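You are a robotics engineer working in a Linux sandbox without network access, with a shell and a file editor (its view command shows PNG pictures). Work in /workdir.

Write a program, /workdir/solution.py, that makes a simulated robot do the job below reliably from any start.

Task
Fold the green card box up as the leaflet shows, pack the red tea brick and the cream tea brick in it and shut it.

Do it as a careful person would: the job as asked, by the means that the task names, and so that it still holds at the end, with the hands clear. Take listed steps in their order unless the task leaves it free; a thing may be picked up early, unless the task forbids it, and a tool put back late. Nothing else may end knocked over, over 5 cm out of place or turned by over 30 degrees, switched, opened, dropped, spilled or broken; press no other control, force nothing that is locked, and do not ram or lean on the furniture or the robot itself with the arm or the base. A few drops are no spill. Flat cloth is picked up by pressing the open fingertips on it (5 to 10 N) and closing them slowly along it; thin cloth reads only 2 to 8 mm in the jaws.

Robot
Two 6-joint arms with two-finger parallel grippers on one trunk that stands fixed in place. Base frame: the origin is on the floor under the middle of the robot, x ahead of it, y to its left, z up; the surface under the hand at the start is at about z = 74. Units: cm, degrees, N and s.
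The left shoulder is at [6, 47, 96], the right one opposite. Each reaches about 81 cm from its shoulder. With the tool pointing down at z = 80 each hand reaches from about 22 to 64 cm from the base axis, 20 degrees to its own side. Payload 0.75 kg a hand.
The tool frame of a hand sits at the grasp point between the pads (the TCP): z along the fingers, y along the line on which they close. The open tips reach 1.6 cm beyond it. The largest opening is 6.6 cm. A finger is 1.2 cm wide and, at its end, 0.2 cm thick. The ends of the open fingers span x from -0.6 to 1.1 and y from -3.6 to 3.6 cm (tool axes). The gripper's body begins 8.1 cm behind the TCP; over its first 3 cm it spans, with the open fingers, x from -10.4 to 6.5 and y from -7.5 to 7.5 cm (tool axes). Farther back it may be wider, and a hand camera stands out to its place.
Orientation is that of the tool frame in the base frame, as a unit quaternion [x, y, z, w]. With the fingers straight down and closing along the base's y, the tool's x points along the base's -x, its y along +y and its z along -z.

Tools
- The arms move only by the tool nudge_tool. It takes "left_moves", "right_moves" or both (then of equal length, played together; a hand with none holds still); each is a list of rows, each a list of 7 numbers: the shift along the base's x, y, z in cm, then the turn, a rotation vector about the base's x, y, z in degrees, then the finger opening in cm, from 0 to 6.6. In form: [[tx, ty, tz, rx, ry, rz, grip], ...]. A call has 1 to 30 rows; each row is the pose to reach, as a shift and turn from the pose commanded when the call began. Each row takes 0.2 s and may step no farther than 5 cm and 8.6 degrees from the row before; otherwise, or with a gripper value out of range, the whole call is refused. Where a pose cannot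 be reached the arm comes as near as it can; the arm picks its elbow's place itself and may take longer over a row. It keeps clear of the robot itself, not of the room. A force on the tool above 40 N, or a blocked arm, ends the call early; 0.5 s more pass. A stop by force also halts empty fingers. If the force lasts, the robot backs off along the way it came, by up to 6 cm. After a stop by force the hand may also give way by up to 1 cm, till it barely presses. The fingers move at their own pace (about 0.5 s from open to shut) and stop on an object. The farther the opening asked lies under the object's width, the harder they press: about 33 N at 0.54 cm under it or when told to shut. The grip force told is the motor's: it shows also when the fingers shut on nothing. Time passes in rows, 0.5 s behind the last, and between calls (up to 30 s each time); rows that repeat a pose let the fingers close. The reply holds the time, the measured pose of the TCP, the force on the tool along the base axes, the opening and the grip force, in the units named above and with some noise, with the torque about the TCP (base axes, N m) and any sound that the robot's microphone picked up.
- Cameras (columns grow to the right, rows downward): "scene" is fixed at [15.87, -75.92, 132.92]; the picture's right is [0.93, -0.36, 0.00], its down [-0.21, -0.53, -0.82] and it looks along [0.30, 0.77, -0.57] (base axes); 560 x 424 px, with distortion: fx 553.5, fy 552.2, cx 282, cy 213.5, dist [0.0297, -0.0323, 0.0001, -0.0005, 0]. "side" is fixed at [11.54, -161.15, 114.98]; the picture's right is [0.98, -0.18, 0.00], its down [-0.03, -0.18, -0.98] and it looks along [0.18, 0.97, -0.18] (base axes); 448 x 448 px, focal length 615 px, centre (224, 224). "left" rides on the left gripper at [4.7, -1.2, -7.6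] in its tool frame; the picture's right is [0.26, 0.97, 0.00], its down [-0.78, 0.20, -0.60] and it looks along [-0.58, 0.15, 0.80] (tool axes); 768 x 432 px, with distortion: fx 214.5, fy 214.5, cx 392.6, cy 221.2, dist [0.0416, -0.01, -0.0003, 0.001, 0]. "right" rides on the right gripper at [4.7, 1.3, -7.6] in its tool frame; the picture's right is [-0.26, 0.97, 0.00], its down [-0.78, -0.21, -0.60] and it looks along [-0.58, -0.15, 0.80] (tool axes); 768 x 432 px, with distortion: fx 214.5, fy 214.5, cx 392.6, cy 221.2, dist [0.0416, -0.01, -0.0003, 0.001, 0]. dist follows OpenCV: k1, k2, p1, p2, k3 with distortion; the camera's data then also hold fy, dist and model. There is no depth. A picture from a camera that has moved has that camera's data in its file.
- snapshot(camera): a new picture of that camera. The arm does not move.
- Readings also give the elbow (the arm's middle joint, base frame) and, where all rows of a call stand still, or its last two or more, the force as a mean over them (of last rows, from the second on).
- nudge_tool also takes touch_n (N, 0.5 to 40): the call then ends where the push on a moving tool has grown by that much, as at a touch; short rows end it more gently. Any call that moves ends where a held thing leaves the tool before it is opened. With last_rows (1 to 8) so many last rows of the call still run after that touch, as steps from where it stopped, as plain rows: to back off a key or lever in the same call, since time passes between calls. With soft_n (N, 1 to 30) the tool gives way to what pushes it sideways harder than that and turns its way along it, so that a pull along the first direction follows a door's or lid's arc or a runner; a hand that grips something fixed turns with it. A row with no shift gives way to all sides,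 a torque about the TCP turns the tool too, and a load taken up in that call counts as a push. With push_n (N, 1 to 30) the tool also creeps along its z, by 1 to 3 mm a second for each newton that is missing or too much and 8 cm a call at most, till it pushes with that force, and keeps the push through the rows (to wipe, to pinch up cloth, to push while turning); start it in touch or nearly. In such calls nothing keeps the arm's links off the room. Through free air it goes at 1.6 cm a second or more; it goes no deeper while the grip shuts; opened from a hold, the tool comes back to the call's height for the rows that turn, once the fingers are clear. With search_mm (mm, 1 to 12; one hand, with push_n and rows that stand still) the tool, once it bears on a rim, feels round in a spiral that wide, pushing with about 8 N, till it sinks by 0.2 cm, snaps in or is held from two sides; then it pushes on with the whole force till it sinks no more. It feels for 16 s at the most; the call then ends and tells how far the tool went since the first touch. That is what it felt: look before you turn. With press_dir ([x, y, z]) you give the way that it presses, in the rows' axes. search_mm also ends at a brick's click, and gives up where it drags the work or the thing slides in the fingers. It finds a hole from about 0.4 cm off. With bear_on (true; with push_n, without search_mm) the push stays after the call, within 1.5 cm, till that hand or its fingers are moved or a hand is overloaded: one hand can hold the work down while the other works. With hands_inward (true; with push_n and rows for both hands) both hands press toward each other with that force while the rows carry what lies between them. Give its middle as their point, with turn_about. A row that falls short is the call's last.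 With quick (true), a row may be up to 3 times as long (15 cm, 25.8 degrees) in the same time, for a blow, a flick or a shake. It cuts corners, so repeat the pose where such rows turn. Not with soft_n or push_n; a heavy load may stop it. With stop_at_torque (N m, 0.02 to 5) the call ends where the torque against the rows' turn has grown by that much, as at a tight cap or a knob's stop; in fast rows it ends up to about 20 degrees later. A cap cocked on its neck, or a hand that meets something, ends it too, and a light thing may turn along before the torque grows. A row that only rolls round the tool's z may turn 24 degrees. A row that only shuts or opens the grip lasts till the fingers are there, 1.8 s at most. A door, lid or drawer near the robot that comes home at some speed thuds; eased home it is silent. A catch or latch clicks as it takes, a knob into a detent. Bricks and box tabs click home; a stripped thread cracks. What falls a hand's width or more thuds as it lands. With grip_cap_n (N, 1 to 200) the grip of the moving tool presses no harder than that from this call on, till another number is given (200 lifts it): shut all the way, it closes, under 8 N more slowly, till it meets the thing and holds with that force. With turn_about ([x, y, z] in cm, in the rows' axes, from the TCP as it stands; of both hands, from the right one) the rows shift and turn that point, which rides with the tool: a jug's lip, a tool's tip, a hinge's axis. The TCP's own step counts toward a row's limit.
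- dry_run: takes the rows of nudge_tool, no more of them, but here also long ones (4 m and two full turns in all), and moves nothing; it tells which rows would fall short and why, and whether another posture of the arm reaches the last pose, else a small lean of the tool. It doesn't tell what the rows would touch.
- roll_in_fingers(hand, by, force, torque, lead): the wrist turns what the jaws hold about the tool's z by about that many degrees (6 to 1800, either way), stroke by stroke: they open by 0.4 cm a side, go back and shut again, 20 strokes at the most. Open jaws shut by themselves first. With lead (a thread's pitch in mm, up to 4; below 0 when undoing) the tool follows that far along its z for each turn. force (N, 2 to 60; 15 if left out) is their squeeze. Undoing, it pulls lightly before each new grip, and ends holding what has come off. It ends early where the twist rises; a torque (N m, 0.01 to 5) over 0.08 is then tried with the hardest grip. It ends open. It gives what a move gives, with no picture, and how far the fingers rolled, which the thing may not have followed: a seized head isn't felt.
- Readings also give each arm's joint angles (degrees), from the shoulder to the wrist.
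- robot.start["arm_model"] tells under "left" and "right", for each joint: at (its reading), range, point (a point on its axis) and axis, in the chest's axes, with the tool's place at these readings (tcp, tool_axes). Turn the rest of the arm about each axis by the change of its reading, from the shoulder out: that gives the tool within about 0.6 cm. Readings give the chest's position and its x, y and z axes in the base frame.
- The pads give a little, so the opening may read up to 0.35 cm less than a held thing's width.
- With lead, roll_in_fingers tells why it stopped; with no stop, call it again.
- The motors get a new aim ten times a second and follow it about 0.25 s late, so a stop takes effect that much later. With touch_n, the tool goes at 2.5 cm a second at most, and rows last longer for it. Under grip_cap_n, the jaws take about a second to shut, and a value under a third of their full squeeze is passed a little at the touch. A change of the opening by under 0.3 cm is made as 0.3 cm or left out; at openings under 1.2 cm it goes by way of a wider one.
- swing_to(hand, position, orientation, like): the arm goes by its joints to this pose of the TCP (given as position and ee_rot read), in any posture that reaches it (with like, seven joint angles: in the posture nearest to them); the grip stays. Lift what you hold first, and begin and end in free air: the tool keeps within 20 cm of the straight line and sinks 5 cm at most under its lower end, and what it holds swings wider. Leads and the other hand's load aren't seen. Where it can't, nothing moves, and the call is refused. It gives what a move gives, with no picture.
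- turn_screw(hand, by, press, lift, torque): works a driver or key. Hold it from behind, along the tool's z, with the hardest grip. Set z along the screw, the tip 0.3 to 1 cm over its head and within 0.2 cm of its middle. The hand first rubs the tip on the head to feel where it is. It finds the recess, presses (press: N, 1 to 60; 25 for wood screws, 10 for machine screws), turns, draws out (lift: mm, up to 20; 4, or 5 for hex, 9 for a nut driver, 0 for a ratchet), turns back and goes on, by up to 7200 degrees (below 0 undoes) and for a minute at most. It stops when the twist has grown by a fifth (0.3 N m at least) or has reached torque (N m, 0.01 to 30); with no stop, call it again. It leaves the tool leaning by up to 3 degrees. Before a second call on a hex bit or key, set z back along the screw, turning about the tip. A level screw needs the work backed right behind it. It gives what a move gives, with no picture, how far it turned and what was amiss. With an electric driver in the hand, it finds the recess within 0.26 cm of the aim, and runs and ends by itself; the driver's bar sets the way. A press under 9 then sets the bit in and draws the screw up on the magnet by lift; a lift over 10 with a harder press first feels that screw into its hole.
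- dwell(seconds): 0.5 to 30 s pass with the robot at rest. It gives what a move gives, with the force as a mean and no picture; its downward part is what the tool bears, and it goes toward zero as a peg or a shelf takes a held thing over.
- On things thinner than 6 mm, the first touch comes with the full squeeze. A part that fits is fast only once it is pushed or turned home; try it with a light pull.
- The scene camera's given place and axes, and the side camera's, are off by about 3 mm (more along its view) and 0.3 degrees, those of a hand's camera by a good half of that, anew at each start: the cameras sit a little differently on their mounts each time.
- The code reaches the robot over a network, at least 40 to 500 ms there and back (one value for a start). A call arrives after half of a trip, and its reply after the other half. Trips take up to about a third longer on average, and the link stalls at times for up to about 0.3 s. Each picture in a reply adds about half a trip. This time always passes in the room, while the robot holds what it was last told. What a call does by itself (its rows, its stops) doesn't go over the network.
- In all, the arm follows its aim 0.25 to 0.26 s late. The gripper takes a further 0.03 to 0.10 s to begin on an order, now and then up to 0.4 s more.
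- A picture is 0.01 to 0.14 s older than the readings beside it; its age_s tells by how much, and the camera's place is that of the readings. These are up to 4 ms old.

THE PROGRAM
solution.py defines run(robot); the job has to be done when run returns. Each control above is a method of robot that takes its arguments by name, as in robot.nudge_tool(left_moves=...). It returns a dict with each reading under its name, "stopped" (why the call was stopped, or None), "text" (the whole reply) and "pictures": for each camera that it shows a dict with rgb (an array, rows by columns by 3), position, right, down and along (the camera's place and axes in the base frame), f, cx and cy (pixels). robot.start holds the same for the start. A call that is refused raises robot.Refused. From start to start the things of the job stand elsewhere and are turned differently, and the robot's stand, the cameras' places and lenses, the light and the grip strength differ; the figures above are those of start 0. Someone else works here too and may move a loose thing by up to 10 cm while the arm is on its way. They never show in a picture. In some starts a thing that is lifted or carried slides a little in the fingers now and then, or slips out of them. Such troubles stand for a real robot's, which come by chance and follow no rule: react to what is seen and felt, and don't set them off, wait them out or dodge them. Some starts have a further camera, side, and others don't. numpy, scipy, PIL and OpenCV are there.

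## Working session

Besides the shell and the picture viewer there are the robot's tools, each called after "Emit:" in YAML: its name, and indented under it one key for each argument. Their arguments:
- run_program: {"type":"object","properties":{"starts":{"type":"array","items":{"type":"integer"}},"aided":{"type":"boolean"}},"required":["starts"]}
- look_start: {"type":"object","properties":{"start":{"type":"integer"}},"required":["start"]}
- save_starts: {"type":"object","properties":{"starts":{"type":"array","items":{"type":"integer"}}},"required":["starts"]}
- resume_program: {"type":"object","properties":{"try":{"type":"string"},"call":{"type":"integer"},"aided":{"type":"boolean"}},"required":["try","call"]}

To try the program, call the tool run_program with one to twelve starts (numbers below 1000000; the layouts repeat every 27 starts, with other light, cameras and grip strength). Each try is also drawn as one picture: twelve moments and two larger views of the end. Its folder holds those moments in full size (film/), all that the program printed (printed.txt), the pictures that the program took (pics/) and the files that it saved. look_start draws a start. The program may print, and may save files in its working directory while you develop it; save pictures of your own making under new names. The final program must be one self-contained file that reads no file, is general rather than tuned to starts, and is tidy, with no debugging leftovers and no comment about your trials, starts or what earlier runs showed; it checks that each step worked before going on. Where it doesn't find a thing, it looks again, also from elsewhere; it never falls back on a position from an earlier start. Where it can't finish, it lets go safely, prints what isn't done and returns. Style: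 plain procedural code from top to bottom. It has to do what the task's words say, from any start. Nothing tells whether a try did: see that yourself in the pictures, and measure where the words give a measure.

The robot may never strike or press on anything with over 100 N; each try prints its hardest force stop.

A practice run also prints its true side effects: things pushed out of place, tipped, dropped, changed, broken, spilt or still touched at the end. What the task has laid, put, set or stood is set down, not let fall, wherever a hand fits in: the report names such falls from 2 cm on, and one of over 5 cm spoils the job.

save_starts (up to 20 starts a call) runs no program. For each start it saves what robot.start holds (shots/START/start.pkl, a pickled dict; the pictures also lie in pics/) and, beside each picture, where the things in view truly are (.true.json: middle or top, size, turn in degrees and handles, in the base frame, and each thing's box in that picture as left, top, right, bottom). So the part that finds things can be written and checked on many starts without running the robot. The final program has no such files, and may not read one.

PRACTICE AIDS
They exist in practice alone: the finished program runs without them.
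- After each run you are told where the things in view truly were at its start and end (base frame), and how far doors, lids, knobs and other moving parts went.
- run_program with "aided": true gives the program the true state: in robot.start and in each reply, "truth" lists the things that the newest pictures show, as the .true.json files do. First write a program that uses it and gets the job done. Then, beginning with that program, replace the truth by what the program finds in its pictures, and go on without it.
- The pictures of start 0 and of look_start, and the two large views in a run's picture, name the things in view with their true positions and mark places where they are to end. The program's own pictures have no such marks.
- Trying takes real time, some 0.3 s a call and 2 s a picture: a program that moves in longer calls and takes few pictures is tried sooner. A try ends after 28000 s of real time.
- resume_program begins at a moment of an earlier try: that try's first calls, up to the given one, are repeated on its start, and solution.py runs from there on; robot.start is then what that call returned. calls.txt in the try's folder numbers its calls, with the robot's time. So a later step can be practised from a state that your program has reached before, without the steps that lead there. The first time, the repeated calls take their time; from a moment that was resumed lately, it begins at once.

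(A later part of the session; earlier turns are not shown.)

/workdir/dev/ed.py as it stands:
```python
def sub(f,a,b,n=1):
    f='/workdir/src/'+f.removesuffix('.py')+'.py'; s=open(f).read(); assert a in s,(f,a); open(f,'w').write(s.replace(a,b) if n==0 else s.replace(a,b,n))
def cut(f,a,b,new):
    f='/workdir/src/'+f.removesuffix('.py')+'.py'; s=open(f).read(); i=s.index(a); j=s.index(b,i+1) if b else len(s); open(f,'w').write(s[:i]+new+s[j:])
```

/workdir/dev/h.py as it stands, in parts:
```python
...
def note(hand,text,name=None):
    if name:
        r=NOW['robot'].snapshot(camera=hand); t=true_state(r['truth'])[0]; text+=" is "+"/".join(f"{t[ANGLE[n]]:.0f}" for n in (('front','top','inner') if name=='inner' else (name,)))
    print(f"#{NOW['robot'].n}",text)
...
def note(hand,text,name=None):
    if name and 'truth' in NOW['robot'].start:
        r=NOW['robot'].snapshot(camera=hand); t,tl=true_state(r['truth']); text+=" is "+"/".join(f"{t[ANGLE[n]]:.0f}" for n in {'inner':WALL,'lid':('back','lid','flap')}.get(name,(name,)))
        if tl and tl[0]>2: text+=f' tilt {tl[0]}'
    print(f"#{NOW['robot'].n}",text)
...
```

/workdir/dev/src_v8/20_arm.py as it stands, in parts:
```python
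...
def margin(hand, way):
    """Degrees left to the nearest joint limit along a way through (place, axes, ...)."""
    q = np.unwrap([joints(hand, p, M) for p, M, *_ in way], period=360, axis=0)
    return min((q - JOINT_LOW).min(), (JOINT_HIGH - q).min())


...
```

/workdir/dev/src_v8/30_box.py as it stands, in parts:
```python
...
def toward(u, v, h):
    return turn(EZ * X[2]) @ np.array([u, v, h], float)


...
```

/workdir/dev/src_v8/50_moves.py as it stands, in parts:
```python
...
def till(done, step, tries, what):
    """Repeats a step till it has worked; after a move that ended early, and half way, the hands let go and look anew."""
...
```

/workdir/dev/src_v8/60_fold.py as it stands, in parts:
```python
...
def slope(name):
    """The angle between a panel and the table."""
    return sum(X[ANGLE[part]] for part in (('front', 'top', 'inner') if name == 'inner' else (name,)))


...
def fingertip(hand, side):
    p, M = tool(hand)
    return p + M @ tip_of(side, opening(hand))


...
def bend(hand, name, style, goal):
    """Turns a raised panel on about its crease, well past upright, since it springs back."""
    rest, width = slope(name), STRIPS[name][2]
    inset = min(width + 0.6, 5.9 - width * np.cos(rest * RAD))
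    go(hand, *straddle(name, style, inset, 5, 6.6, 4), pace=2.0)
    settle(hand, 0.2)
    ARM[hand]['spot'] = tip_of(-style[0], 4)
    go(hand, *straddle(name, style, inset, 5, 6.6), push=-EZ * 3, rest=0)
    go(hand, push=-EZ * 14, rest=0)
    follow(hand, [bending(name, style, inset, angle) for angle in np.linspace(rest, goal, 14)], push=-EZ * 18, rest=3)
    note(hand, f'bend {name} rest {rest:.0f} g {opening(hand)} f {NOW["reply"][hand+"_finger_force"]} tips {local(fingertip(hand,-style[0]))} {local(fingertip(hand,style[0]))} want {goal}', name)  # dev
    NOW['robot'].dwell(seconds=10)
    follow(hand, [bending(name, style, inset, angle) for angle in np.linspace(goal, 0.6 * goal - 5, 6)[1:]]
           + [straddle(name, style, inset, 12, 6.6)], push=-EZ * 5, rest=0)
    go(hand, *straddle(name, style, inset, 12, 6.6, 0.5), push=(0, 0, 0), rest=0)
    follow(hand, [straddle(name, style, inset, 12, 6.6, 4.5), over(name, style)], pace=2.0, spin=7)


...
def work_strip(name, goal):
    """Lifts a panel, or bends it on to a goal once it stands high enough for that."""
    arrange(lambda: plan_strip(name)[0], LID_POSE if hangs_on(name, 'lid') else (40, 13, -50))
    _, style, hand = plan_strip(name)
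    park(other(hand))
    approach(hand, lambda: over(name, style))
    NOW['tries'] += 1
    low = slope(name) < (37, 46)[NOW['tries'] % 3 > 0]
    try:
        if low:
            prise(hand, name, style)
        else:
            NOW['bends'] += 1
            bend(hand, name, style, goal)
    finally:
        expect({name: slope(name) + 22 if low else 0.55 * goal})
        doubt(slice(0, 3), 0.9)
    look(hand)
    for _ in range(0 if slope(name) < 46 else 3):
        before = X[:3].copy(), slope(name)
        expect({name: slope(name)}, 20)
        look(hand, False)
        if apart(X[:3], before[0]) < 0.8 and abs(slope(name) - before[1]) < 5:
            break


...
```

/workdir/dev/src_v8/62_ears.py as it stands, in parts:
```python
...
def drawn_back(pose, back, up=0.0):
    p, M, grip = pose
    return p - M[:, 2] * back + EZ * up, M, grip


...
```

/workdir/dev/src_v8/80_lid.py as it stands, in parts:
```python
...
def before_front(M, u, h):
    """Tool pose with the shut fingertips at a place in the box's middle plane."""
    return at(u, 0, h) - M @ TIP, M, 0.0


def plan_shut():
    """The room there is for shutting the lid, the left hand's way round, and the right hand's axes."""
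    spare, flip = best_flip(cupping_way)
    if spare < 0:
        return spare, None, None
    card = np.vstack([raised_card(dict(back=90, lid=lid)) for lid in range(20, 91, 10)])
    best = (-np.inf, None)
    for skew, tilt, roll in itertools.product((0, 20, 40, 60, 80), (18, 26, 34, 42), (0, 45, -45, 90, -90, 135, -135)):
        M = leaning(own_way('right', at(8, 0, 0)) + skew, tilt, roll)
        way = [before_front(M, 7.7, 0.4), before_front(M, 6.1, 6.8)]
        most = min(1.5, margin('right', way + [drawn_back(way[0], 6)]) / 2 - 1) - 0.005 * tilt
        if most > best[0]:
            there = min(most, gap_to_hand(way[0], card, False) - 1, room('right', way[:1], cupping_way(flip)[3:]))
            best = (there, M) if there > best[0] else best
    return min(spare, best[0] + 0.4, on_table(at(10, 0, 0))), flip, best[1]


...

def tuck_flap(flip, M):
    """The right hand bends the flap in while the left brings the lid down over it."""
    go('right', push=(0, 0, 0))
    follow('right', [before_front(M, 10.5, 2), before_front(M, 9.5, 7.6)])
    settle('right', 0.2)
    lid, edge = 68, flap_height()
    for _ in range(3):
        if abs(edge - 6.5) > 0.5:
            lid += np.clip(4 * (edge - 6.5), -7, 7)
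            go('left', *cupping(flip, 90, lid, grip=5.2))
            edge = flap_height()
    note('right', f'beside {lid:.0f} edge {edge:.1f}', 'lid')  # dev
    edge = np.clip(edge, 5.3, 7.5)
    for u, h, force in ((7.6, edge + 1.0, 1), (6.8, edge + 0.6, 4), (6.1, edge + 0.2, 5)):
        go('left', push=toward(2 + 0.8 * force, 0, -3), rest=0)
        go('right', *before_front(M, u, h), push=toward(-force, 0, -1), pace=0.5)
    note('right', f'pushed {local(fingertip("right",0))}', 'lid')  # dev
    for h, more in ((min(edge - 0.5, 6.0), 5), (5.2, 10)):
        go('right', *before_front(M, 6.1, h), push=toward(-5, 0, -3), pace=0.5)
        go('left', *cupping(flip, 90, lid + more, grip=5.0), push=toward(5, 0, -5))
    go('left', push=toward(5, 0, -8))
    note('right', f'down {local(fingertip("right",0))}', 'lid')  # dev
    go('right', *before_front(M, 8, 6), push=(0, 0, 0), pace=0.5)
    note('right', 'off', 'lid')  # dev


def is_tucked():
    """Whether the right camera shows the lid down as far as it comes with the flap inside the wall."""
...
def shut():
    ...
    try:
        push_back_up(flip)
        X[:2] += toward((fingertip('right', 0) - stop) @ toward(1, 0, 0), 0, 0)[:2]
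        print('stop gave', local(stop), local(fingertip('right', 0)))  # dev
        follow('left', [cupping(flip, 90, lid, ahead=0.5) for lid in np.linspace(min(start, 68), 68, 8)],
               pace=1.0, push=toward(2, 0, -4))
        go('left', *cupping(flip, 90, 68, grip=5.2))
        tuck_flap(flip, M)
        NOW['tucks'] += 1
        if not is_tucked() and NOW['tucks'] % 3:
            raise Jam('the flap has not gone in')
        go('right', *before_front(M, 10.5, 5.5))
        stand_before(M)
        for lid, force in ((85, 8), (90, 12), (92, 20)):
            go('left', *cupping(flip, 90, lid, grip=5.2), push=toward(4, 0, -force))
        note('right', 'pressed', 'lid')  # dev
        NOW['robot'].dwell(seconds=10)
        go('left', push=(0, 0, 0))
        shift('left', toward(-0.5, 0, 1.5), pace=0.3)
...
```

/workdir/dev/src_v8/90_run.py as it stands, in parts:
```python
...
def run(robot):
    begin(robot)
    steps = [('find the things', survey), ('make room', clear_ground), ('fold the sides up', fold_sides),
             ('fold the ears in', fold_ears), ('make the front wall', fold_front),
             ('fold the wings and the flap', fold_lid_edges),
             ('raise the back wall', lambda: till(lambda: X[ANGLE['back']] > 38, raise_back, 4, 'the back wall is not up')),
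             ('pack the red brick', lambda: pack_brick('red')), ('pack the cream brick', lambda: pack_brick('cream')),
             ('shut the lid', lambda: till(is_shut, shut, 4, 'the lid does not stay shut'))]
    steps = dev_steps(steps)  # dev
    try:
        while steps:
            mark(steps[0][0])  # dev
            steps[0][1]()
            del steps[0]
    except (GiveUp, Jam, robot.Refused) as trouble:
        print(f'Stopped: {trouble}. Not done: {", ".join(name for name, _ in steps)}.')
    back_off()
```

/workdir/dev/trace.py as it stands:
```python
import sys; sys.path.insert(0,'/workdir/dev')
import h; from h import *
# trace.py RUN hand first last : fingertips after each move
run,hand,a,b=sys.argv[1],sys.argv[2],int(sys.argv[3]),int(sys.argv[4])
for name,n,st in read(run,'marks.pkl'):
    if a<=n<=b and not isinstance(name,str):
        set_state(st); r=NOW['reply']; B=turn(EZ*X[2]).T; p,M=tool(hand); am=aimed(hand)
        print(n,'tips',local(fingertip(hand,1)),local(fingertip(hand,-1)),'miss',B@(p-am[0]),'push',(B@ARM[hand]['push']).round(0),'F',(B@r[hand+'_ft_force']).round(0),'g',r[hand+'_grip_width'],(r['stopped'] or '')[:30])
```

```bash
cd /workdir; python3 dev/trace.py 90_134 left 709 722 | cut -c1-150; for r in 89_134 89_128 89_103 89_115; do n=$(grep -m1 beside runs/0${r/_/_start}/log.txt | awk '{print substr($1,2)}'); echo $r $n; python3 dev/trace.py $r left $((n-1)) $((n+5)) | cut -c1-130; done
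```

```text
709 tips [-7.89 -0.02  1.55] [-2.78  0.02  5.74] miss [-0.17 -0.   -0.3 ] push [ 2.  0. -4.] F [-4. -1.  6.] g 6.61 
710 tips [-7.32 -0.11  2.08] [-3.3  -0.08  5.38] miss [-0.18 -0.09 -0.67] push [ 2.  0. -4.] F [ 0.  2. -1.] g 5.2 
711 tips [-7.32 -0.11  2.09] [-3.3  -0.1   5.39] miss [-0.18 -0.1  -0.65] push [ 2.  0. -4.] F [-0.  1. -1.] g 5.2 
713 tips [-7.31 -0.12  2.12] [-3.29 -0.1   5.42] miss [-0.17 -0.11 -0.62] push [ 2.  0. -4.] F [-0.  1. -1.] g 5.2 
714 tips [-7.32 -0.13  2.15] [-3.29 -0.11  5.44] miss [-0.18 -0.11 -0.6 ] push [ 2.  0. -4.] F [-0.  1. -1.] g 5.2 
717 tips [-7.33 -0.16  2.29] [-3.32 -0.13  5.59] miss [-0.04 -0.14 -0.46] push [ 3. -0. -3.] F [-1.  0.  0.] g 5.2 
719 tips [-7.26 -0.17  2.38] [-3.26 -0.13  5.7 ] miss [ 0.02 -0.15 -0.37] push [ 3. -0. -3.] F [-0.  1. -1.] g 5.2 
721 tips [-7.28 -0.19  2.4 ] [-3.27 -0.14  5.71] miss [ 0.   -0.17 -0.35] push [ 5. -0. -3.] F [-1.  1. -2.] g 5.2 
89_134 714
713 tips [-7.29 -0.06  2.17] [-3.27 -0.01  5.48] miss [-0.16 -0.03 -0.57] push [ 2. -0. -4.] F [1. 2. 0.] g 5.2 
715 tips [-7.56 -0.05  2.22] [-3.54 -0.02  5.52] miss [-0.11 -0.04 -0.53] push [ 3. -0. -3.] F [-1.  0.  1.] g 5.2 
716 tips [-7.52 -0.04  2.3 ] [-3.52 -0.03  5.59] miss [-0.09 -0.04 -0.46] push [ 3. -0. -3.] F [-3.  0. -0.] g 5.18 
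717 tips [-7.3  -0.32  2.37] [-3.31 -0.3   5.71] miss [ 0.12 -0.31 -0.37] push [ 5.  0. -3.] F [-0.  0. -1.] g 5.2 
718 tips [-7.26 -0.31  2.41] [-3.27 -0.31  5.74] miss [ 0.16 -0.32 -0.33] push [ 5.  0. -3.] F [-1. -0. -1.] g 5.2 
719 tips [-7.26 -0.32  2.42] [-3.27 -0.33  5.75] miss [ 0.16 -0.33 -0.33] push [ 6.  0. -3.] F [-3. -0. -1.] g 5.2 
89_128 690
689 tips [-7.24 -0.25  2.12] [-3.23 -0.24  5.44] miss [-0.11 -0.23 -0.62] push [ 2.  0. -4.] F [-1.  1. -0.] g 5.2 
691 tips [-7.54 -0.21  2.2 ] [-3.53 -0.14  5.51] miss [-0.   -0.21 -0.55] push [ 3.  0. -3.] F [-2. -0.  0.] g 5.2 
692 tips [-7.49 -0.19  2.25] [-3.49 -0.12  5.56] miss [ 0.04 -0.19 -0.5 ] push [ 3.  0. -3.] F [-2. -1. -1.] g 5.2 
693 tips [-7.21 -0.43  2.36] [-3.24 -0.41  5.71] miss [ 0.3  -0.45 -0.37] push [ 5.  0. -3.] F [-1.  0. -0.] g 5.2 
694 tips [-7.17 -0.44  2.41] [-3.2  -0.42  5.75] miss [ 0.34 -0.46 -0.33] push [ 5.  0. -3.] F [-3. -0.  1.] g 5.19 
695 tips [-7.17 -0.43  2.41] [-3.19 -0.41  5.76] miss [ 0.34 -0.45 -0.32] push [ 6.  0. -3.] F [-4.  0.  0.] g 5.2 
89_103 666
665 tips [-7.4  -0.05  2.14] [-3.36 -0.04  5.43] miss [-0.25 -0.03 -0.61] push [ 2.  0. -4.] F [-1.  1. -0.] g 5.21 
667 tips [-7.42 -0.02  2.3 ] [-3.41 -0.01  5.63] miss [-0.07 -0.02 -0.44] push [ 3.  0. -3.] F [-0. -0. -2.] g 5.21 
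668 tips [-7.37 -0.    2.36] [-3.37  0.01  5.68] miss [-0.02 -0.01 -0.39] push [ 3.  0. -3.] F [ 0.  2. -1.] g 5.2 
669 tips [-7.35 -0.02  2.37] [-3.34 -0.01  5.69] miss [ 0.   -0.03 -0.38] push [ 5.  0. -3.] F [-2.  0. -2.] g 5.21 
670 tips [-7.27 -0.11  2.4 ] [-3.27 -0.12  5.72] miss [ 0.07 -0.13 -0.35] push [ 5.  0. -3.] F [-1.  1. -2.] g 5.2 
671 tips [-7.19 -0.2   2.45] [-3.19 -0.22  5.77] miss [ 0.15 -0.22 -0.3 ] push [ 6. -0. -3.] F [-2.  0. -1.] g 5.2 
89_115 662
661 tips [-7.58 -0.07  1.98] [-3.54 -0.04  5.28] miss [-0.49 -0.05 -0.62] push [ 2. -0. -4.] F [-3. -1.  4.] g 5.22 
663 tips [-7.24 -0.11  2.12] [-3.21 -0.1   5.44] miss [-0.14 -0.1  -0.48] push [ 3.  0. -3.] F [-3.  0.  0.] g 5.22 
664 tips [-7.13 -0.12  2.2 ] [-3.11 -0.12  5.52] miss [-0.03 -0.11 -0.39] push [ 3.  0. -3.] F [-3. -0. -1.] g 5.22 
665 tips [-7.06 -0.17  2.24] [-3.04 -0.15  5.57] miss [ 0.04 -0.15 -0.36] push [ 5.  0. -3.] F [-3. -0.  0.] g 5.22 
666 tips [-6.92 -0.26  2.29] [-2.94 -0.25  5.6 ] miss [ 0.15 -0.24 -0.32] push [ 5.  0. -3.] F [-4. -0.  1.] g 5.18 
667 tips [-6.9  -0.34  2.32] [-2.88 -0.33  5.65] miss [ 0.19 -0.32 -0.27] push [ 6. -0. -3.] F [-1.  0. -1.] g 5.22 
```

```bash
cd /workdir; python3 - <<'EOF'
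import sys; sys.path.insert(0,'dev')
from ed import *
sub('80_lid',"go('left', push=toward(2 + 0.8 * force, 0, -3), rest=0)","go('left', push=toward(2 + 0.8 * force, 0, -4.5), rest=0)")
sub('80_lid',"""        most = min(1.5, margin('right', way + [drawn_back(way[0], 6)]) / 2 - 1) - 0.005 * tilt
""","""        most = min(1.5 if abs(roll) > 90 else 0.1, margin('right', way + [drawn_back(way[0], 6)]) / 2 - 1) - 0.005 * tilt
""")
sub('80_lid','''    """The right hand bends the flap in while the left brings the lid down over it."""''','''    """The right hand bends the flap in while the left brings the lid down. Tells whether the flap stayed in."""''')
sub('80_lid','''    go('right', *before_front(M, 8, 6), push=(0, 0, 0), pace=0.5)
    note('right', 'off', 'lid')  # dev
''','''    stayed = (fingertip('right', 0) - at(6.25, 0, 0)) @ toward(1, 0, 0) < 0
    go('right', *before_front(M, 8, 6), push=(0, 0, 0), pace=0.5)
    note('right', 'off', 'lid')  # dev
    return stayed
''')
sub('80_lid','''        tuck_flap(flip, M)
        NOW['tucks'] += 1
        if not is_tucked() and NOW['tucks'] % 3:
''','''        NOW['tucks'] += 1
        if not (tuck_flap(flip, M) and is_tucked()) and NOW['tucks'] % 3:
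''')
sub('90_run',"till(is_shut, shut, 4,","till(is_shut, shut, 7,")
sub('60_fold',"low = slope(name) < (37, 46)[NOW['tries'] % 3 > 0]","low = slope(name) < (46 if NOW['tries'] < 8 else 37)")
sub('60_fold',"for angle in np.linspace(rest, goal, 14)], push=-EZ * 18, rest=3)","for angle in np.linspace(rest, goal, 14)],\n           pace=0.4, push=-EZ * 18, rest=3)")
EOF
```

```text
(no output)
```

Emit:
resume_program:
  try: "089_start134"
  call: 697
  aided: true

```text
start 134: the program ran to its end; ended at 1482 s after 45 calls; force stops 0; side effects: brick box lid is still touched; picture: runs/091_start134/film.png
truly, at the start (base frame, cm): green card box middle [34.7, 14.0, 74.1], turned 62.0 degrees; tea brick middle [53.5, -14.7, 74.8], turned 51.0 degrees; green card box inside top [34.5, 14.0, 74.3], turned 62.0 degrees; tea brick middle [62.1, 17.1, 74.8], turned 142.0 degrees; green card box right side middle [39.3, 22.5, 74.1], turned to 0.0 degrees (shut 90.0, open 0.0); green card box right back ear middle [31.5, 26.7, 74.1], turned to 0.0 degrees (shut 90.0, open 0.0); green card box back wall middle [26.8, 18.2, 74.1], turned to -0.0 degrees (shut 90.0, open 0.0); green card box right front ear middle [47.4, 18.1, 74.1], turned to -0.0 degrees (shut 90.0, open 0.0); green card box front wall middle [42.6, 9.7, 74.1], turned to -0.0 degrees (shut 90.0, open 0.0); green card box right lid wing middle [23.3, 30.1, 74.1], turned to 0.0 degrees (shut 90.0, open 0.0); green card box wall top middle [44.7, 8.5, 74.1], turned to 0.0 degrees (shut 90.0, open 0.0); green card box lid middle [19.4, 22.3, 74.1], turned to 0.0 degrees (shut 90.0, open 0.0); green card box left side middle [30.1, 5.4, 74.1], turned to 0.0 degrees (shut 90.0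, open 0.0); green card box left back ear middle [22.3, 9.7, 74.1], turned to 0.0 degrees (shut 90.0, open 0.0); green card box inner wall middle [46.8, 7.4, 74.1], turned to 0.0 degrees (shut 90.0, open 0.0); green card box left front ear middle [38.1, 1.1, 74.1], turned to -0.0 degrees (shut 90.0, open 0.0)
truly, at the end (base frame, cm): tea brick middle [41.9, 8.0, 75.1], turned 23.0 degrees; green card box back wall middle [40.7, 10.9, 76.2], turned to 88.7 degrees (shut 90.0, open 0.0); green card box lid flap middle [46.8, -1.7, 78.5], turned to 42.4 degrees (shut 90.0, open 0.0); green card box wall top middle [46.6, -1.3, 78.3], turned to 80.6 degrees (shut 90.0, open 0.0); green card box front wall middle [46.7, -1.6, 76.2], turned to 89.3 degrees (shut 90.0, open 0.0); green card box lid middle [43.5, 5.2, 78.9], turned to 85.9 degrees (shut 90.0, open 0.0); green card box left back ear middle [36.0, 8.3, 76.2], turned to 89.4 degrees (shut 90.0, open 0.0); green card box right back ear middle [45.7, 12.9, 76.2], turned to 89.4 degrees (shut 90.0, open 0.0); green card box left front ear middle [42.0, -3.5, 76.3], turned to 89.5 degrees (shut 90.0, open 0.0); green card box right lid wing middle [50.0, 7.9, 77.4], turned to 94.5 degrees (shut 90.0, open 0.0); green card box left lid wing middle [37.2, 1.8, 77.4], turned to 93.4 degrees (shut 90.0, open 0.0); green card box left side middle [36.8, 1.3, 76.2], turned to 88.7 degrees (shut 90.0, open 0.0); green card box right side middle [50.7, 8.0, 76.2], turned to 88.6 degrees (shut 90.0, open 0.0); box leaflet middle [61.1, 42.6, 87.3], turned -53.0 degrees
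truly, parts that move: green card box right side turns from 90 (shut) to 0 (open) degrees: 0 at the start, 0 to 88.6 on the way, 88.6 at the end; green card box right back ear turns from 90 (shut) to 0 (open) degrees: 0 at the start, 0 to 90.1 on the way, 89.4 at the end; green card box back wall turns from 90 (shut) to 0 (open) degrees: -0 at the start, -0 to 90.6 on the way, 88.7 at the end; green card box right front ear turns from 90 (shut) to 0 (open) degrees: -0 at the start, -0 to 89.5 on the way, 89.5 at the end; green card box front wall turns from 90 (shut) to 0 (open) degrees: -0 at the start, -0 to 90.6 on the way, 89.3 at the end; green card box right lid wing turns from 90 (shut) to 0 (open) degrees: 0 at the start, 0 to 95 on the way, 94.5 at the end; green card box wall top turns from 90 (shut) to 0 (open) degrees: 0 at the start, 0 to 80.6 on the way, 80.6 at the end; green card box lid turns from 90 (shut) to 0 (open) degrees: 0 at the start, 0 to 85.9 on the way, 85.9 at the end
#700 r 81/90 d(0.6,-0.0,-0.4) at(44.3,4.5,-64) front=89 top=80[83] inner=98 back=46[49] lid=5[0] flap=50 s+=89 be+=87 w+=95[98] s-=89 be-=87 w-=94
#705 l 90/100 flap=50[53] fe+=90
#708 back up is 91/16/50
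stop gave [ 7.82 -0.17  0.25] [ 7.81 -0.06  0.25]
   r back/lid/flap [90. 72. 50.] edge [8.  6.6] tip [7.9 0.4]
#714 r 61/80 back=91 lid=71 flap=50[60] be+=90[87] be-=90[87]
#715 beside 68 edge 6.4 is 91/70/50
   l back/lid/flap [91. 70. 50.] edge [8.  6.9] tip [9.7 7.7]
   r back/lid/flap [91. 70. 52.] edge [7.9 6.8] tip [7.7 7.3]
   l back/lid/flap [90. 70. 53.] edge [7.9 6.8] tip [7.7 7.3]
   r back/lid/flap [86. 75. 67.] edge [7.  6.1] tip [6.8 7. ]
   l back/lid/flap [85. 76. 67.] edge [7.  6.1] tip [6.7 7. ]
   r back/lid/flap [85. 77. 77.] edge [6.5 5.6] tip [6.5 6.7]
#728 pushed [6.13 0.08 6.67] is 85/77/77
   r back/lid/flap [85. 80. 80.] edge [6.5 4.6] tip [6.7 5.8]
   l back/lid/flap [87. 78. 83.] edge [6.4 4.6] tip [6.7 5.8]
   r back/lid/flap [88. 77. 86.] edge [6.4 4.6] tip [7. 5.]
   l back/lid/flap [91. 74. 89.] edge [6.4 4.6] tip [7.1 4.9]
   l back/lid/flap [91. 74. 89.] edge [6.4 4.6] tip [7.1 4.9]
#739 down [ 6.58 -0.06  4.87] is 91/74/89
   r back/lid/flap [89. 86. 42.] edge [8.3 3.5] tip [8.3 5.7]
#742 off is 89/86/42
JAM the flap has not gone in
```

```bash
cd /workdir; for r in runs/08[069]_*; do grep -q "prise flap" $r/log.txt && echo ${r#runs/} $(awk '/prise flap|bend flap/{p=1} /mark raise/{p=0} p' $r/log.txt | grep -o "prise flap rest [0-9]*\|bend flap rest [0-9]*\|is [0-9]*$\|flap=[0-9]*\(\[[0-9]*\]\)\?" | sed 's/ flap rest//' | tr '\n' ' '); done; grep -n "flap" dev/src_v[1-4]/90_run.py | cut -c1-170
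```

```text
080_start54 prise 0 is 48 flap=22 prise 22 is 127 flap=66
080_start56 prise 0 is 0 prise is 55 flap=25 prise 26 is 124 flap=62
080_start58 prise is 47 flap=22 prise 22 is 123 flap=64
080_start59 prise is 0 prise is 1 prise 0 is 0 prise is 53 flap=24 prise 25 is 130 flap=66
080_start62 prise is 47 flap=20 prise 21 is 127 flap=67
080_start63 prise is 46 flap=20 prise 22 is 126 flap=63
080_start67 prise is 57 flap=26 prise 27 is 128 flap=64
080_start68 prise 0 is 47 flap=22 prise 23 is 121 flap=72
086_start65 prise 0 is 46 flap=20 prise 21 is 125 flap=66
086_start66 prise 0 is 47 flap=18 prise 19 is 114 flap=60
086_start70 prise 0 is 46 flap=18 prise 17 is 124 flap=67
086_start72 prise 0 is 47 flap=17 prise 19 is 123 flap=64
086_start73 prise 0 is 46 flap=17 prise 18 is 127 flap=66
086_start76 prise 0 is 46 flap=19 prise 19 is 127 flap=66
086_start77 prise 0 is 47 flap=17 prise 17 is 111 flap=59
089_start100 prise 0 flap=17 prise 17 flap=60
089_start103 prise 0 flap=18 prise 18 flap=63
089_start106 prise 0 flap=19 prise 19 flap=64
089_start109 prise 0 flap=16 prise 16 flap=65
089_start112 prise 0 flap=18 prise 18 flap=65
089_start115 prise 0 flap=15 prise 15 flap=60
089_start120 prise 0 flap=19 prise 19 flap=66
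089_start123 prise 0 flap=18 prise 18 flap=66
089_start125 prise 0 flap=17 prise 17 flap=59
089_start128 prise 0 flap=14 prise 14 flap=51
089_start129 prise 0 flap=18 prise 18 flap=64
089_start134 prise 0 flap=15 prise 15 flap=51
dev/src_v3/90_run.py:4:    """Folds the wings and the flap in while the lid still lies on the table; the flap is to stay springy."""
dev/src_v3/90_run.py:7:    fold_strip('flap', 100, 46)
dev/src_v3/90_run.py:14:             ('fold the wings and the flap', fold_lid_edges),
dev/src_v4/90_run.py:4:    """Folds the wings and the flap in while the lid still lies on the table; the flap is to stay springy."""
dev/src_v4/90_run.py:7:    fold_strip('flap', 100, 46)
dev/src_v4/90_run.py:14:             ('fold the wings and the flap', fold_lid_edges),
```

```bash
cd /workdir && ls src dev && wc -l src/*.py && cat src/80_lid.py src/90_run.py
```

```text
dev:
__pycache__
blank.npy
brick_eval.py
brick_set.py
brick_tex.py
bricks.pkl
build.py
cal_11_15.pkl
cal_11_22.pkl
calib1.py
calib2.py
calib3.py
cam.py
cases.pkl
contacts.py
dry.py
ed.py
exp.py
exp_lift.py
exp_prise.py
exp_tuck.py
fric.py
fric2.py
geom.py
h.py
jtrace.py
lay.py
lib.py
maps.py
o1.txt
o2.txt
old_60_fold.py
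poses.pkl
prises.py
rec.py
sc.py
show.py
shuts.py
slid.py
src_v1
src_v2
src_v3
src_v4
src_v5
src_v6
src_v7
src_v8
stiff.py
sub.py
t.py
t1.py
t10.py
t11.py
t12.py
t2.py
t3.py
t4.py
t5.py
t6.py
t7.py
t8.py
t9.py
tb.py
tf.py
tl.py
trace.py
ts.py
tt.py
tv.py
vis.py
world.py
wrap.py

src:
10_base.py
20_arm.py
30_box.py
40_see.py
42_find.py
45_room.py
50_moves.py
60_fold.py
62_ears.py
65_carry.py
70_front.py
75_bricks.py
80_lid.py
90_run.py
    77 src/10_base.py
   198 src/20_arm.py
   131 src/30_box.py
   317 src/40_see.py
   123 src/42_find.py
    83 src/45_room.py
   185 src/50_moves.py
   194 src/60_fold.py
   117 src/62_ears.py
   135 src/65_carry.py
   223 src/70_front.py
   247 src/75_bricks.py
   226 src/80_lid.py
    26 src/90_run.py
  2282 total
# ---------------------------------------------------------------- the back wall and the lid

LID_POSE = (45, 8, -68)


def holding_flap(flip, back, flap, grip, away=0.0):
    """Tool pose with the fingers on either face of the flap."""
    return pinching('flap', (-25.3, 0), (1, 0), flip, grip, dict(back=back, lid=0, flap=flap), away)


def cupping(flip, back, lid, away=0.0, ahead=0.0, grip=6.6):
    """Tool pose with one fingertip on the lid's outer face, at its end while it is low, and the other behind the box."""
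    end = on_panel('lid', (-23.8, 0), dict(back=back, lid=lid))[0]
    lean = np.interp(back + lid, (45, 100, 160, 180), (25, 40, 40, 32))
    depth = np.interp(back + lid, (72, 100, 150), (2.5, 7.3, 8.6))
    M, (cos, sin) = across(toward(1, 0, 0), lean, (flip, 0)), ray(max(back + lid, 113 - lean))
    tip = end + toward(cos, 0, -sin) * depth - toward(sin, 0, cos) * (CARD / 2 + 0.15 + away)
    tip[2] = max(tip[2], TABLE + 0.6 + grip * np.sin(lean * RAD))
    return tip + toward(ahead, 0, 0) - M @ tip_of(flip, grip), M, grip


def cupping_way(flip):
    return [cupping(flip, back, lid) for back, lid in ((24, 0), (70, 8), (90, 12), (90, 70), (90, 90))]


def best_flip(way_for):
    return max((room('left', way_for(flip)), flip) for flip in (1, -1))


def plan_back():
    """The room there is for raising the back wall; how the right hand holds, and how the left lifts and pushes."""
    hold = best_style('right', lambda style: [clamping(style, 3, 0, height) for height in (1.2, 7.5)])
    lift = best_flip(lambda flip: [holding_flap(flip, back, 68, 0, away) for back, away in ((0, 5), (0, 0), (62, 0))])
    push = best_flip(lambda flip: cupping_way(flip)[:3])
    return min(hold[0] + 0.4, lift[0], push[0]), hold[1], lift[1], push[1]


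def lift_lid(flip):
    """Lifts the lid and the back wall by the flap."""
    hand, flap = 'left', max(X[ANGLE['flap']], 66)
    approach(hand, lambda: holding_flap(flip, X[ANGLE['back']], flap, 3, 5))
    settle(hand, 0.3)
    go(hand, *holding_flap(flip, X[ANGLE['back']], flap, 3))
    go(hand, grip=0)
    ARM[hand]['spot'] = TIP
    expect({'back': 27}, 12)
    for back in (12, 24, 36, 49, 62):
        cos, sin = ray(back)
        go(hand, *holding_flap(flip, back, flap, 0), push=toward(2 * sin - 3 * cos, 0, 2 * cos + 3 * sin), rest=0)
    note(hand, f'lift lid g {opening(hand)}', 'lid')  # dev
    NOW['robot'].dwell(seconds=5)
    go(hand, *holding_flap(flip, 32, flap - 3, 0), push=(0, 0, 0))
    go(hand, grip=3.5)
    go(hand, *holding_flap(flip, 32, flap - 3, 3.5, 5))


def push_back_up(flip):
    """Gets behind the lid and pushes till the back wall stands."""
    hand, back, lid = 'left', X[ANGLE['back']] - 4, max(X[ANGLE['lid']], 0)
    approach(hand, lambda: drawn_back(cupping(flip, back, lid, 2.0), 0, 9))
    go(hand, *cupping(flip, back, lid, 2.0))
    ARM[hand]['spot'] = tip_of(flip, 6.6)
    follow(hand, [cupping(flip, back + (92 - back) * f, lid + 12 * f, ahead=0.8 * f) for f in np.linspace(0, 1, 14)])
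    note(hand, 'back up', 'lid')  # dev


def raise_back():
    """The right hand holds the box by its front wall while the left lifts the lid and stands the back wall up."""
    arrange(lambda: plan_back()[0], LID_POSE, 4)
    _, style, lift_flip, push_flip = plan_back()
    park('left')
    approach('right', lambda: clamping(style, 3.2, 0, 7.5))
    settle('right', 0.3)
    go('right', *clamping(style, 3.2, 0, 1.2))
    go('right', grip=0)
    ARM['right']['spot'] = TIP
    go('right', *clamping(style, 0, 5, 1.2), push=-EZ * 7)
    if X[ANGLE['back']] < 17:
        lift_lid(lift_flip)
        look('left')
    if X[ANGLE['back']] >= 17:
        lid = X[ANGLE['lid']]
        push_back_up(push_flip)
        expect({'back': 45}, 12)
        NOW['robot'].dwell(seconds=10)
        follow('left', [cupping(push_flip, back, lid) for back in np.linspace(90, 48, 8)] + [cupping(push_flip, 48, lid, 1.5)])
        shift('left', EZ * 8)
    go('right', *clamping(style, 3.2, 0, 1.2), push=(0, 0, 0))
    go('right', *clamping(style, 3.2, 0, 7.5))
    look('left', False)


def before_front(M, u, h):
    """Tool pose with the shut fingertips at a place in the box's middle plane."""
    return at(u, 0, h) - M @ TIP, M, 0.0


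def plan_shut():
    """The room there is for shutting the lid, the left hand's way round, and the right hand's axes."""
    spare, flip = best_flip(cupping_way)
    if spare < 0:
        return spare, None, None
    card = np.vstack([raised_card(dict(back=90, lid=lid)) for lid in range(20, 91, 10)])
    best = (-np.inf, None)
    for skew, tilt, roll in itertools.product((0, 20, 40, 60, 80), (18, 26, 34, 42), (0, 45, -45, 90, -90, 135, -135)):
        M = leaning(own_way('right', at(8, 0, 0)) + skew, tilt, roll)
        way = [before_front(M, 7.7, 0.4), before_front(M, 6.1, 6.8)]
        most = min(1.5 if abs(roll) > 90 else 0.1, margin('right', way + [drawn_back(way[0], 6)]) / 2 - 1) - 0.005 * tilt
        if most > best[0]:
            there = min(most, gap_to_hand(way[0], card, False) - 1, room('right', way[:1], cupping_way(flip)[3:]))
            best = (there, M) if there > best[0] else best
    return min(spare, best[0] + 0.4, on_table(at(10, 0, 0))), flip, best[1]


def stand_before(M):
    """Brings the right fingertips up to the front wall and plants them there as a stop."""
    follow('right', [before_front(M, 9.6, 1.3), before_front(M, 7.6, 1.3)], pace=1.0)
    settle('right', 0.2)
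    ARM['right']['spot'] = TIP
    go('right', *before_front(M, 7.6, 0.4), push=-EZ * 11)


def flap_height():
    """How high the edge of the flap hangs over the front wall, as the right camera shows it."""
    expect({'back': 89}, 2)
    expect({'lid': 66}, 10)
    expect({'flap': 60}, 5.5)
    doubt(slice(0, 3), (0.7, 0.7, 1.5))
    found = update(take('right'))
    report('right', found)  # dev
    return on_panel('flap', (-27, 0))[0][2] - TABLE if found else 6.5


def tuck_flap(flip, M):
    """The right hand bends the flap in while the left brings the lid down. Tells whether the flap stayed in."""
    go('right', push=(0, 0, 0))
    follow('right', [before_front(M, 10.5, 2), before_front(M, 9.5, 7.6)])
    settle('right', 0.2)
    lid, edge = 68, flap_height()
    for _ in range(3):
        if abs(edge - 6.5) > 0.5:
            lid += np.clip(4 * (edge - 6.5), -7, 7)
            go('left', *cupping(flip, 90, lid, grip=5.2))
            edge = flap_height()
    note('right', f'beside {lid:.0f} edge {edge:.1f}', 'lid')  # dev
    edge = np.clip(edge, 5.3, 7.5)
    for u, h, force in ((7.6, edge + 1.0, 1), (6.8, edge + 0.6, 4), (6.1, edge + 0.2, 5)):
        go('left', push=toward(2 + 0.8 * force, 0, -4.5), rest=0)
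        go('right', *before_front(M, u, h), push=toward(-force, 0, -1), pace=0.5)
    note('right', f'pushed {local(fingertip("right",0))}', 'lid')  # dev
    for h, more in ((min(edge - 0.5, 6.0), 5), (5.2, 10)):
        go('right', *before_front(M, 6.1, h), push=toward(-5, 0, -3), pace=0.5)
        go('left', *cupping(flip, 90, lid + more, grip=5.0), push=toward(5, 0, -5))
    go('left', push=toward(5, 0, -8))
    note('right', f'down {local(fingertip("right",0))}', 'lid')  # dev
    stayed = (fingertip('right', 0) - at(6.25, 0, 0)) @ toward(1, 0, 0) < 0
    go('right', *before_front(M, 8, 6), push=(0, 0, 0), pace=0.5)
    note('right', 'off', 'lid')  # dev
    return stayed


def is_tucked():
    """Whether the right camera shows the lid down as far as it comes with the flap inside the wall."""
    expect({'back': 88}, 3)
    expect({'lid': 80, 'flap': 82}, 10)
    doubt(slice(0, 3), (0.5, 0.5, 1))
    found = update(take('right'))
    report('right', found)  # dev
    return found and X[ANGLE['back']] + X[ANGLE['lid']] > 163


def shut():
    """With the right hand before the box as a stop, pushes the lid up and over, tucks the flap in and presses it home."""
    arrange(lambda: plan_shut()[0], LID_POSE, 3)
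    _, flip, M = plan_shut()
    park('left')
    approach('right', lambda: drawn_back(before_front(M, 9.6, 1.3), 3, 5))
    stand_before(M)
    stop, start = fingertip('right', 0), max(X[ANGLE['lid']], 0) + 14
    try:
        push_back_up(flip)
        X[:2] += toward((fingertip('right', 0) - stop) @ toward(1, 0, 0), 0, 0)[:2]
        print('stop gave', local(stop), local(fingertip('right', 0)))  # dev
        follow('left', [cupping(flip, 90, lid, ahead=0.5) for lid in np.linspace(min(start, 68), 68, 8)],
               pace=1.0, push=toward(2, 0, -4))
        go('left', *cupping(flip, 90, 68, grip=5.2))
        NOW['tucks'] += 1
        if not (tuck_flap(flip, M) and is_tucked()) and NOW['tucks'] % 3:
            raise Jam('the flap has not gone in')
        go('right', *before_front(M, 10.5, 5.5))
        stand_before(M)
        for lid, force in ((85, 8), (90, 12), (92, 20)):
            go('left', *cupping(flip, 90, lid, grip=5.2), push=toward(4, 0, -force))
        note('right', 'pressed', 'lid')  # dev
        NOW['robot'].dwell(seconds=10)
        go('left', push=(0, 0, 0))
        shift('left', toward(-0.5, 0, 1.5), pace=0.3)
        go('left', *drawn_back(cupping(flip, 60, 50, 2.0), 0, 5))
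    finally:
        expect({'back': 55, 'lid': 55}, 8)
    unpin('right')
    park('left')
    park('right')
    see_lid()


def see_lid():
    """Tells a shut lid from one that has sprung open by which of the two fits a picture better."""
    travel('left', *next(viewpoints('left', at(-3, 0, 0), 30)))
    view = take('left')
    doubt(slice(0, 3), (0.5, 0.5, 1.5))
    known, results = (X.copy(), COV.copy()), []
    for back, lid, flap, spread in ((87, 94, 85, 3), (86, 76, 75, 5), (55, 55, 70, 8)):
        X[:], COV[:] = known
        expect({'lid': lid, 'flap': flap}, spread)
        expect({'back': back}, 1.5 if back > 80 else spread)
        results.append(match(view, X, COV))
    print('see_lid', [(round(merit(r)), r[0][[ANGLE['back'], ANGLE['lid']]].round()) for r in results])  # dev
    found = accept(max(results, key=merit))
    report('left', found)  # dev
    if not found:
        look('left', False)


def is_shut():
    return X[ANGLE['back']] > 80 and X[ANGLE['back']] + X[ANGLE['lid']] > 173
# ---------------------------------------------------------------- the job

def fold_lid_edges():
    """Folds the wings and the flap in while the lid still lies on the table; the flap is to stay springy."""
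    for name in sorted(('wing+', 'wing-'), key=lambda name: -plan_strip(name)[0]):
        fold_strip(name, 163, 92)
    fold_strip('flap', 100, 46)


def run(robot):
    begin(robot)
    steps = [('find the things', survey), ('make room', clear_ground), ('fold the sides up', fold_sides),
             ('fold the ears in', fold_ears), ('make the front wall', fold_front),
             ('fold the wings and the flap', fold_lid_edges),
             ('raise the back wall', lambda: till(lambda: X[ANGLE['back']] > 38, raise_back, 4, 'the back wall is not up')),
             ('pack the red brick', lambda: pack_brick('red')), ('pack the cream brick', lambda: pack_brick('cream')),
             ('shut the lid', lambda: till(is_shut, shut, 7, 'the lid does not stay shut'))]
    steps = dev_steps(steps)  # dev
    try:
        while steps:
            mark(steps[0][0])  # dev
            steps[0][1]()
            del steps[0]
    except (GiveUp, Jam, robot.Refused) as trouble:
        print(f'Stopped: {trouble}. Not done: {", ".join(name for name, _ in steps)}.')
    back_off()
```

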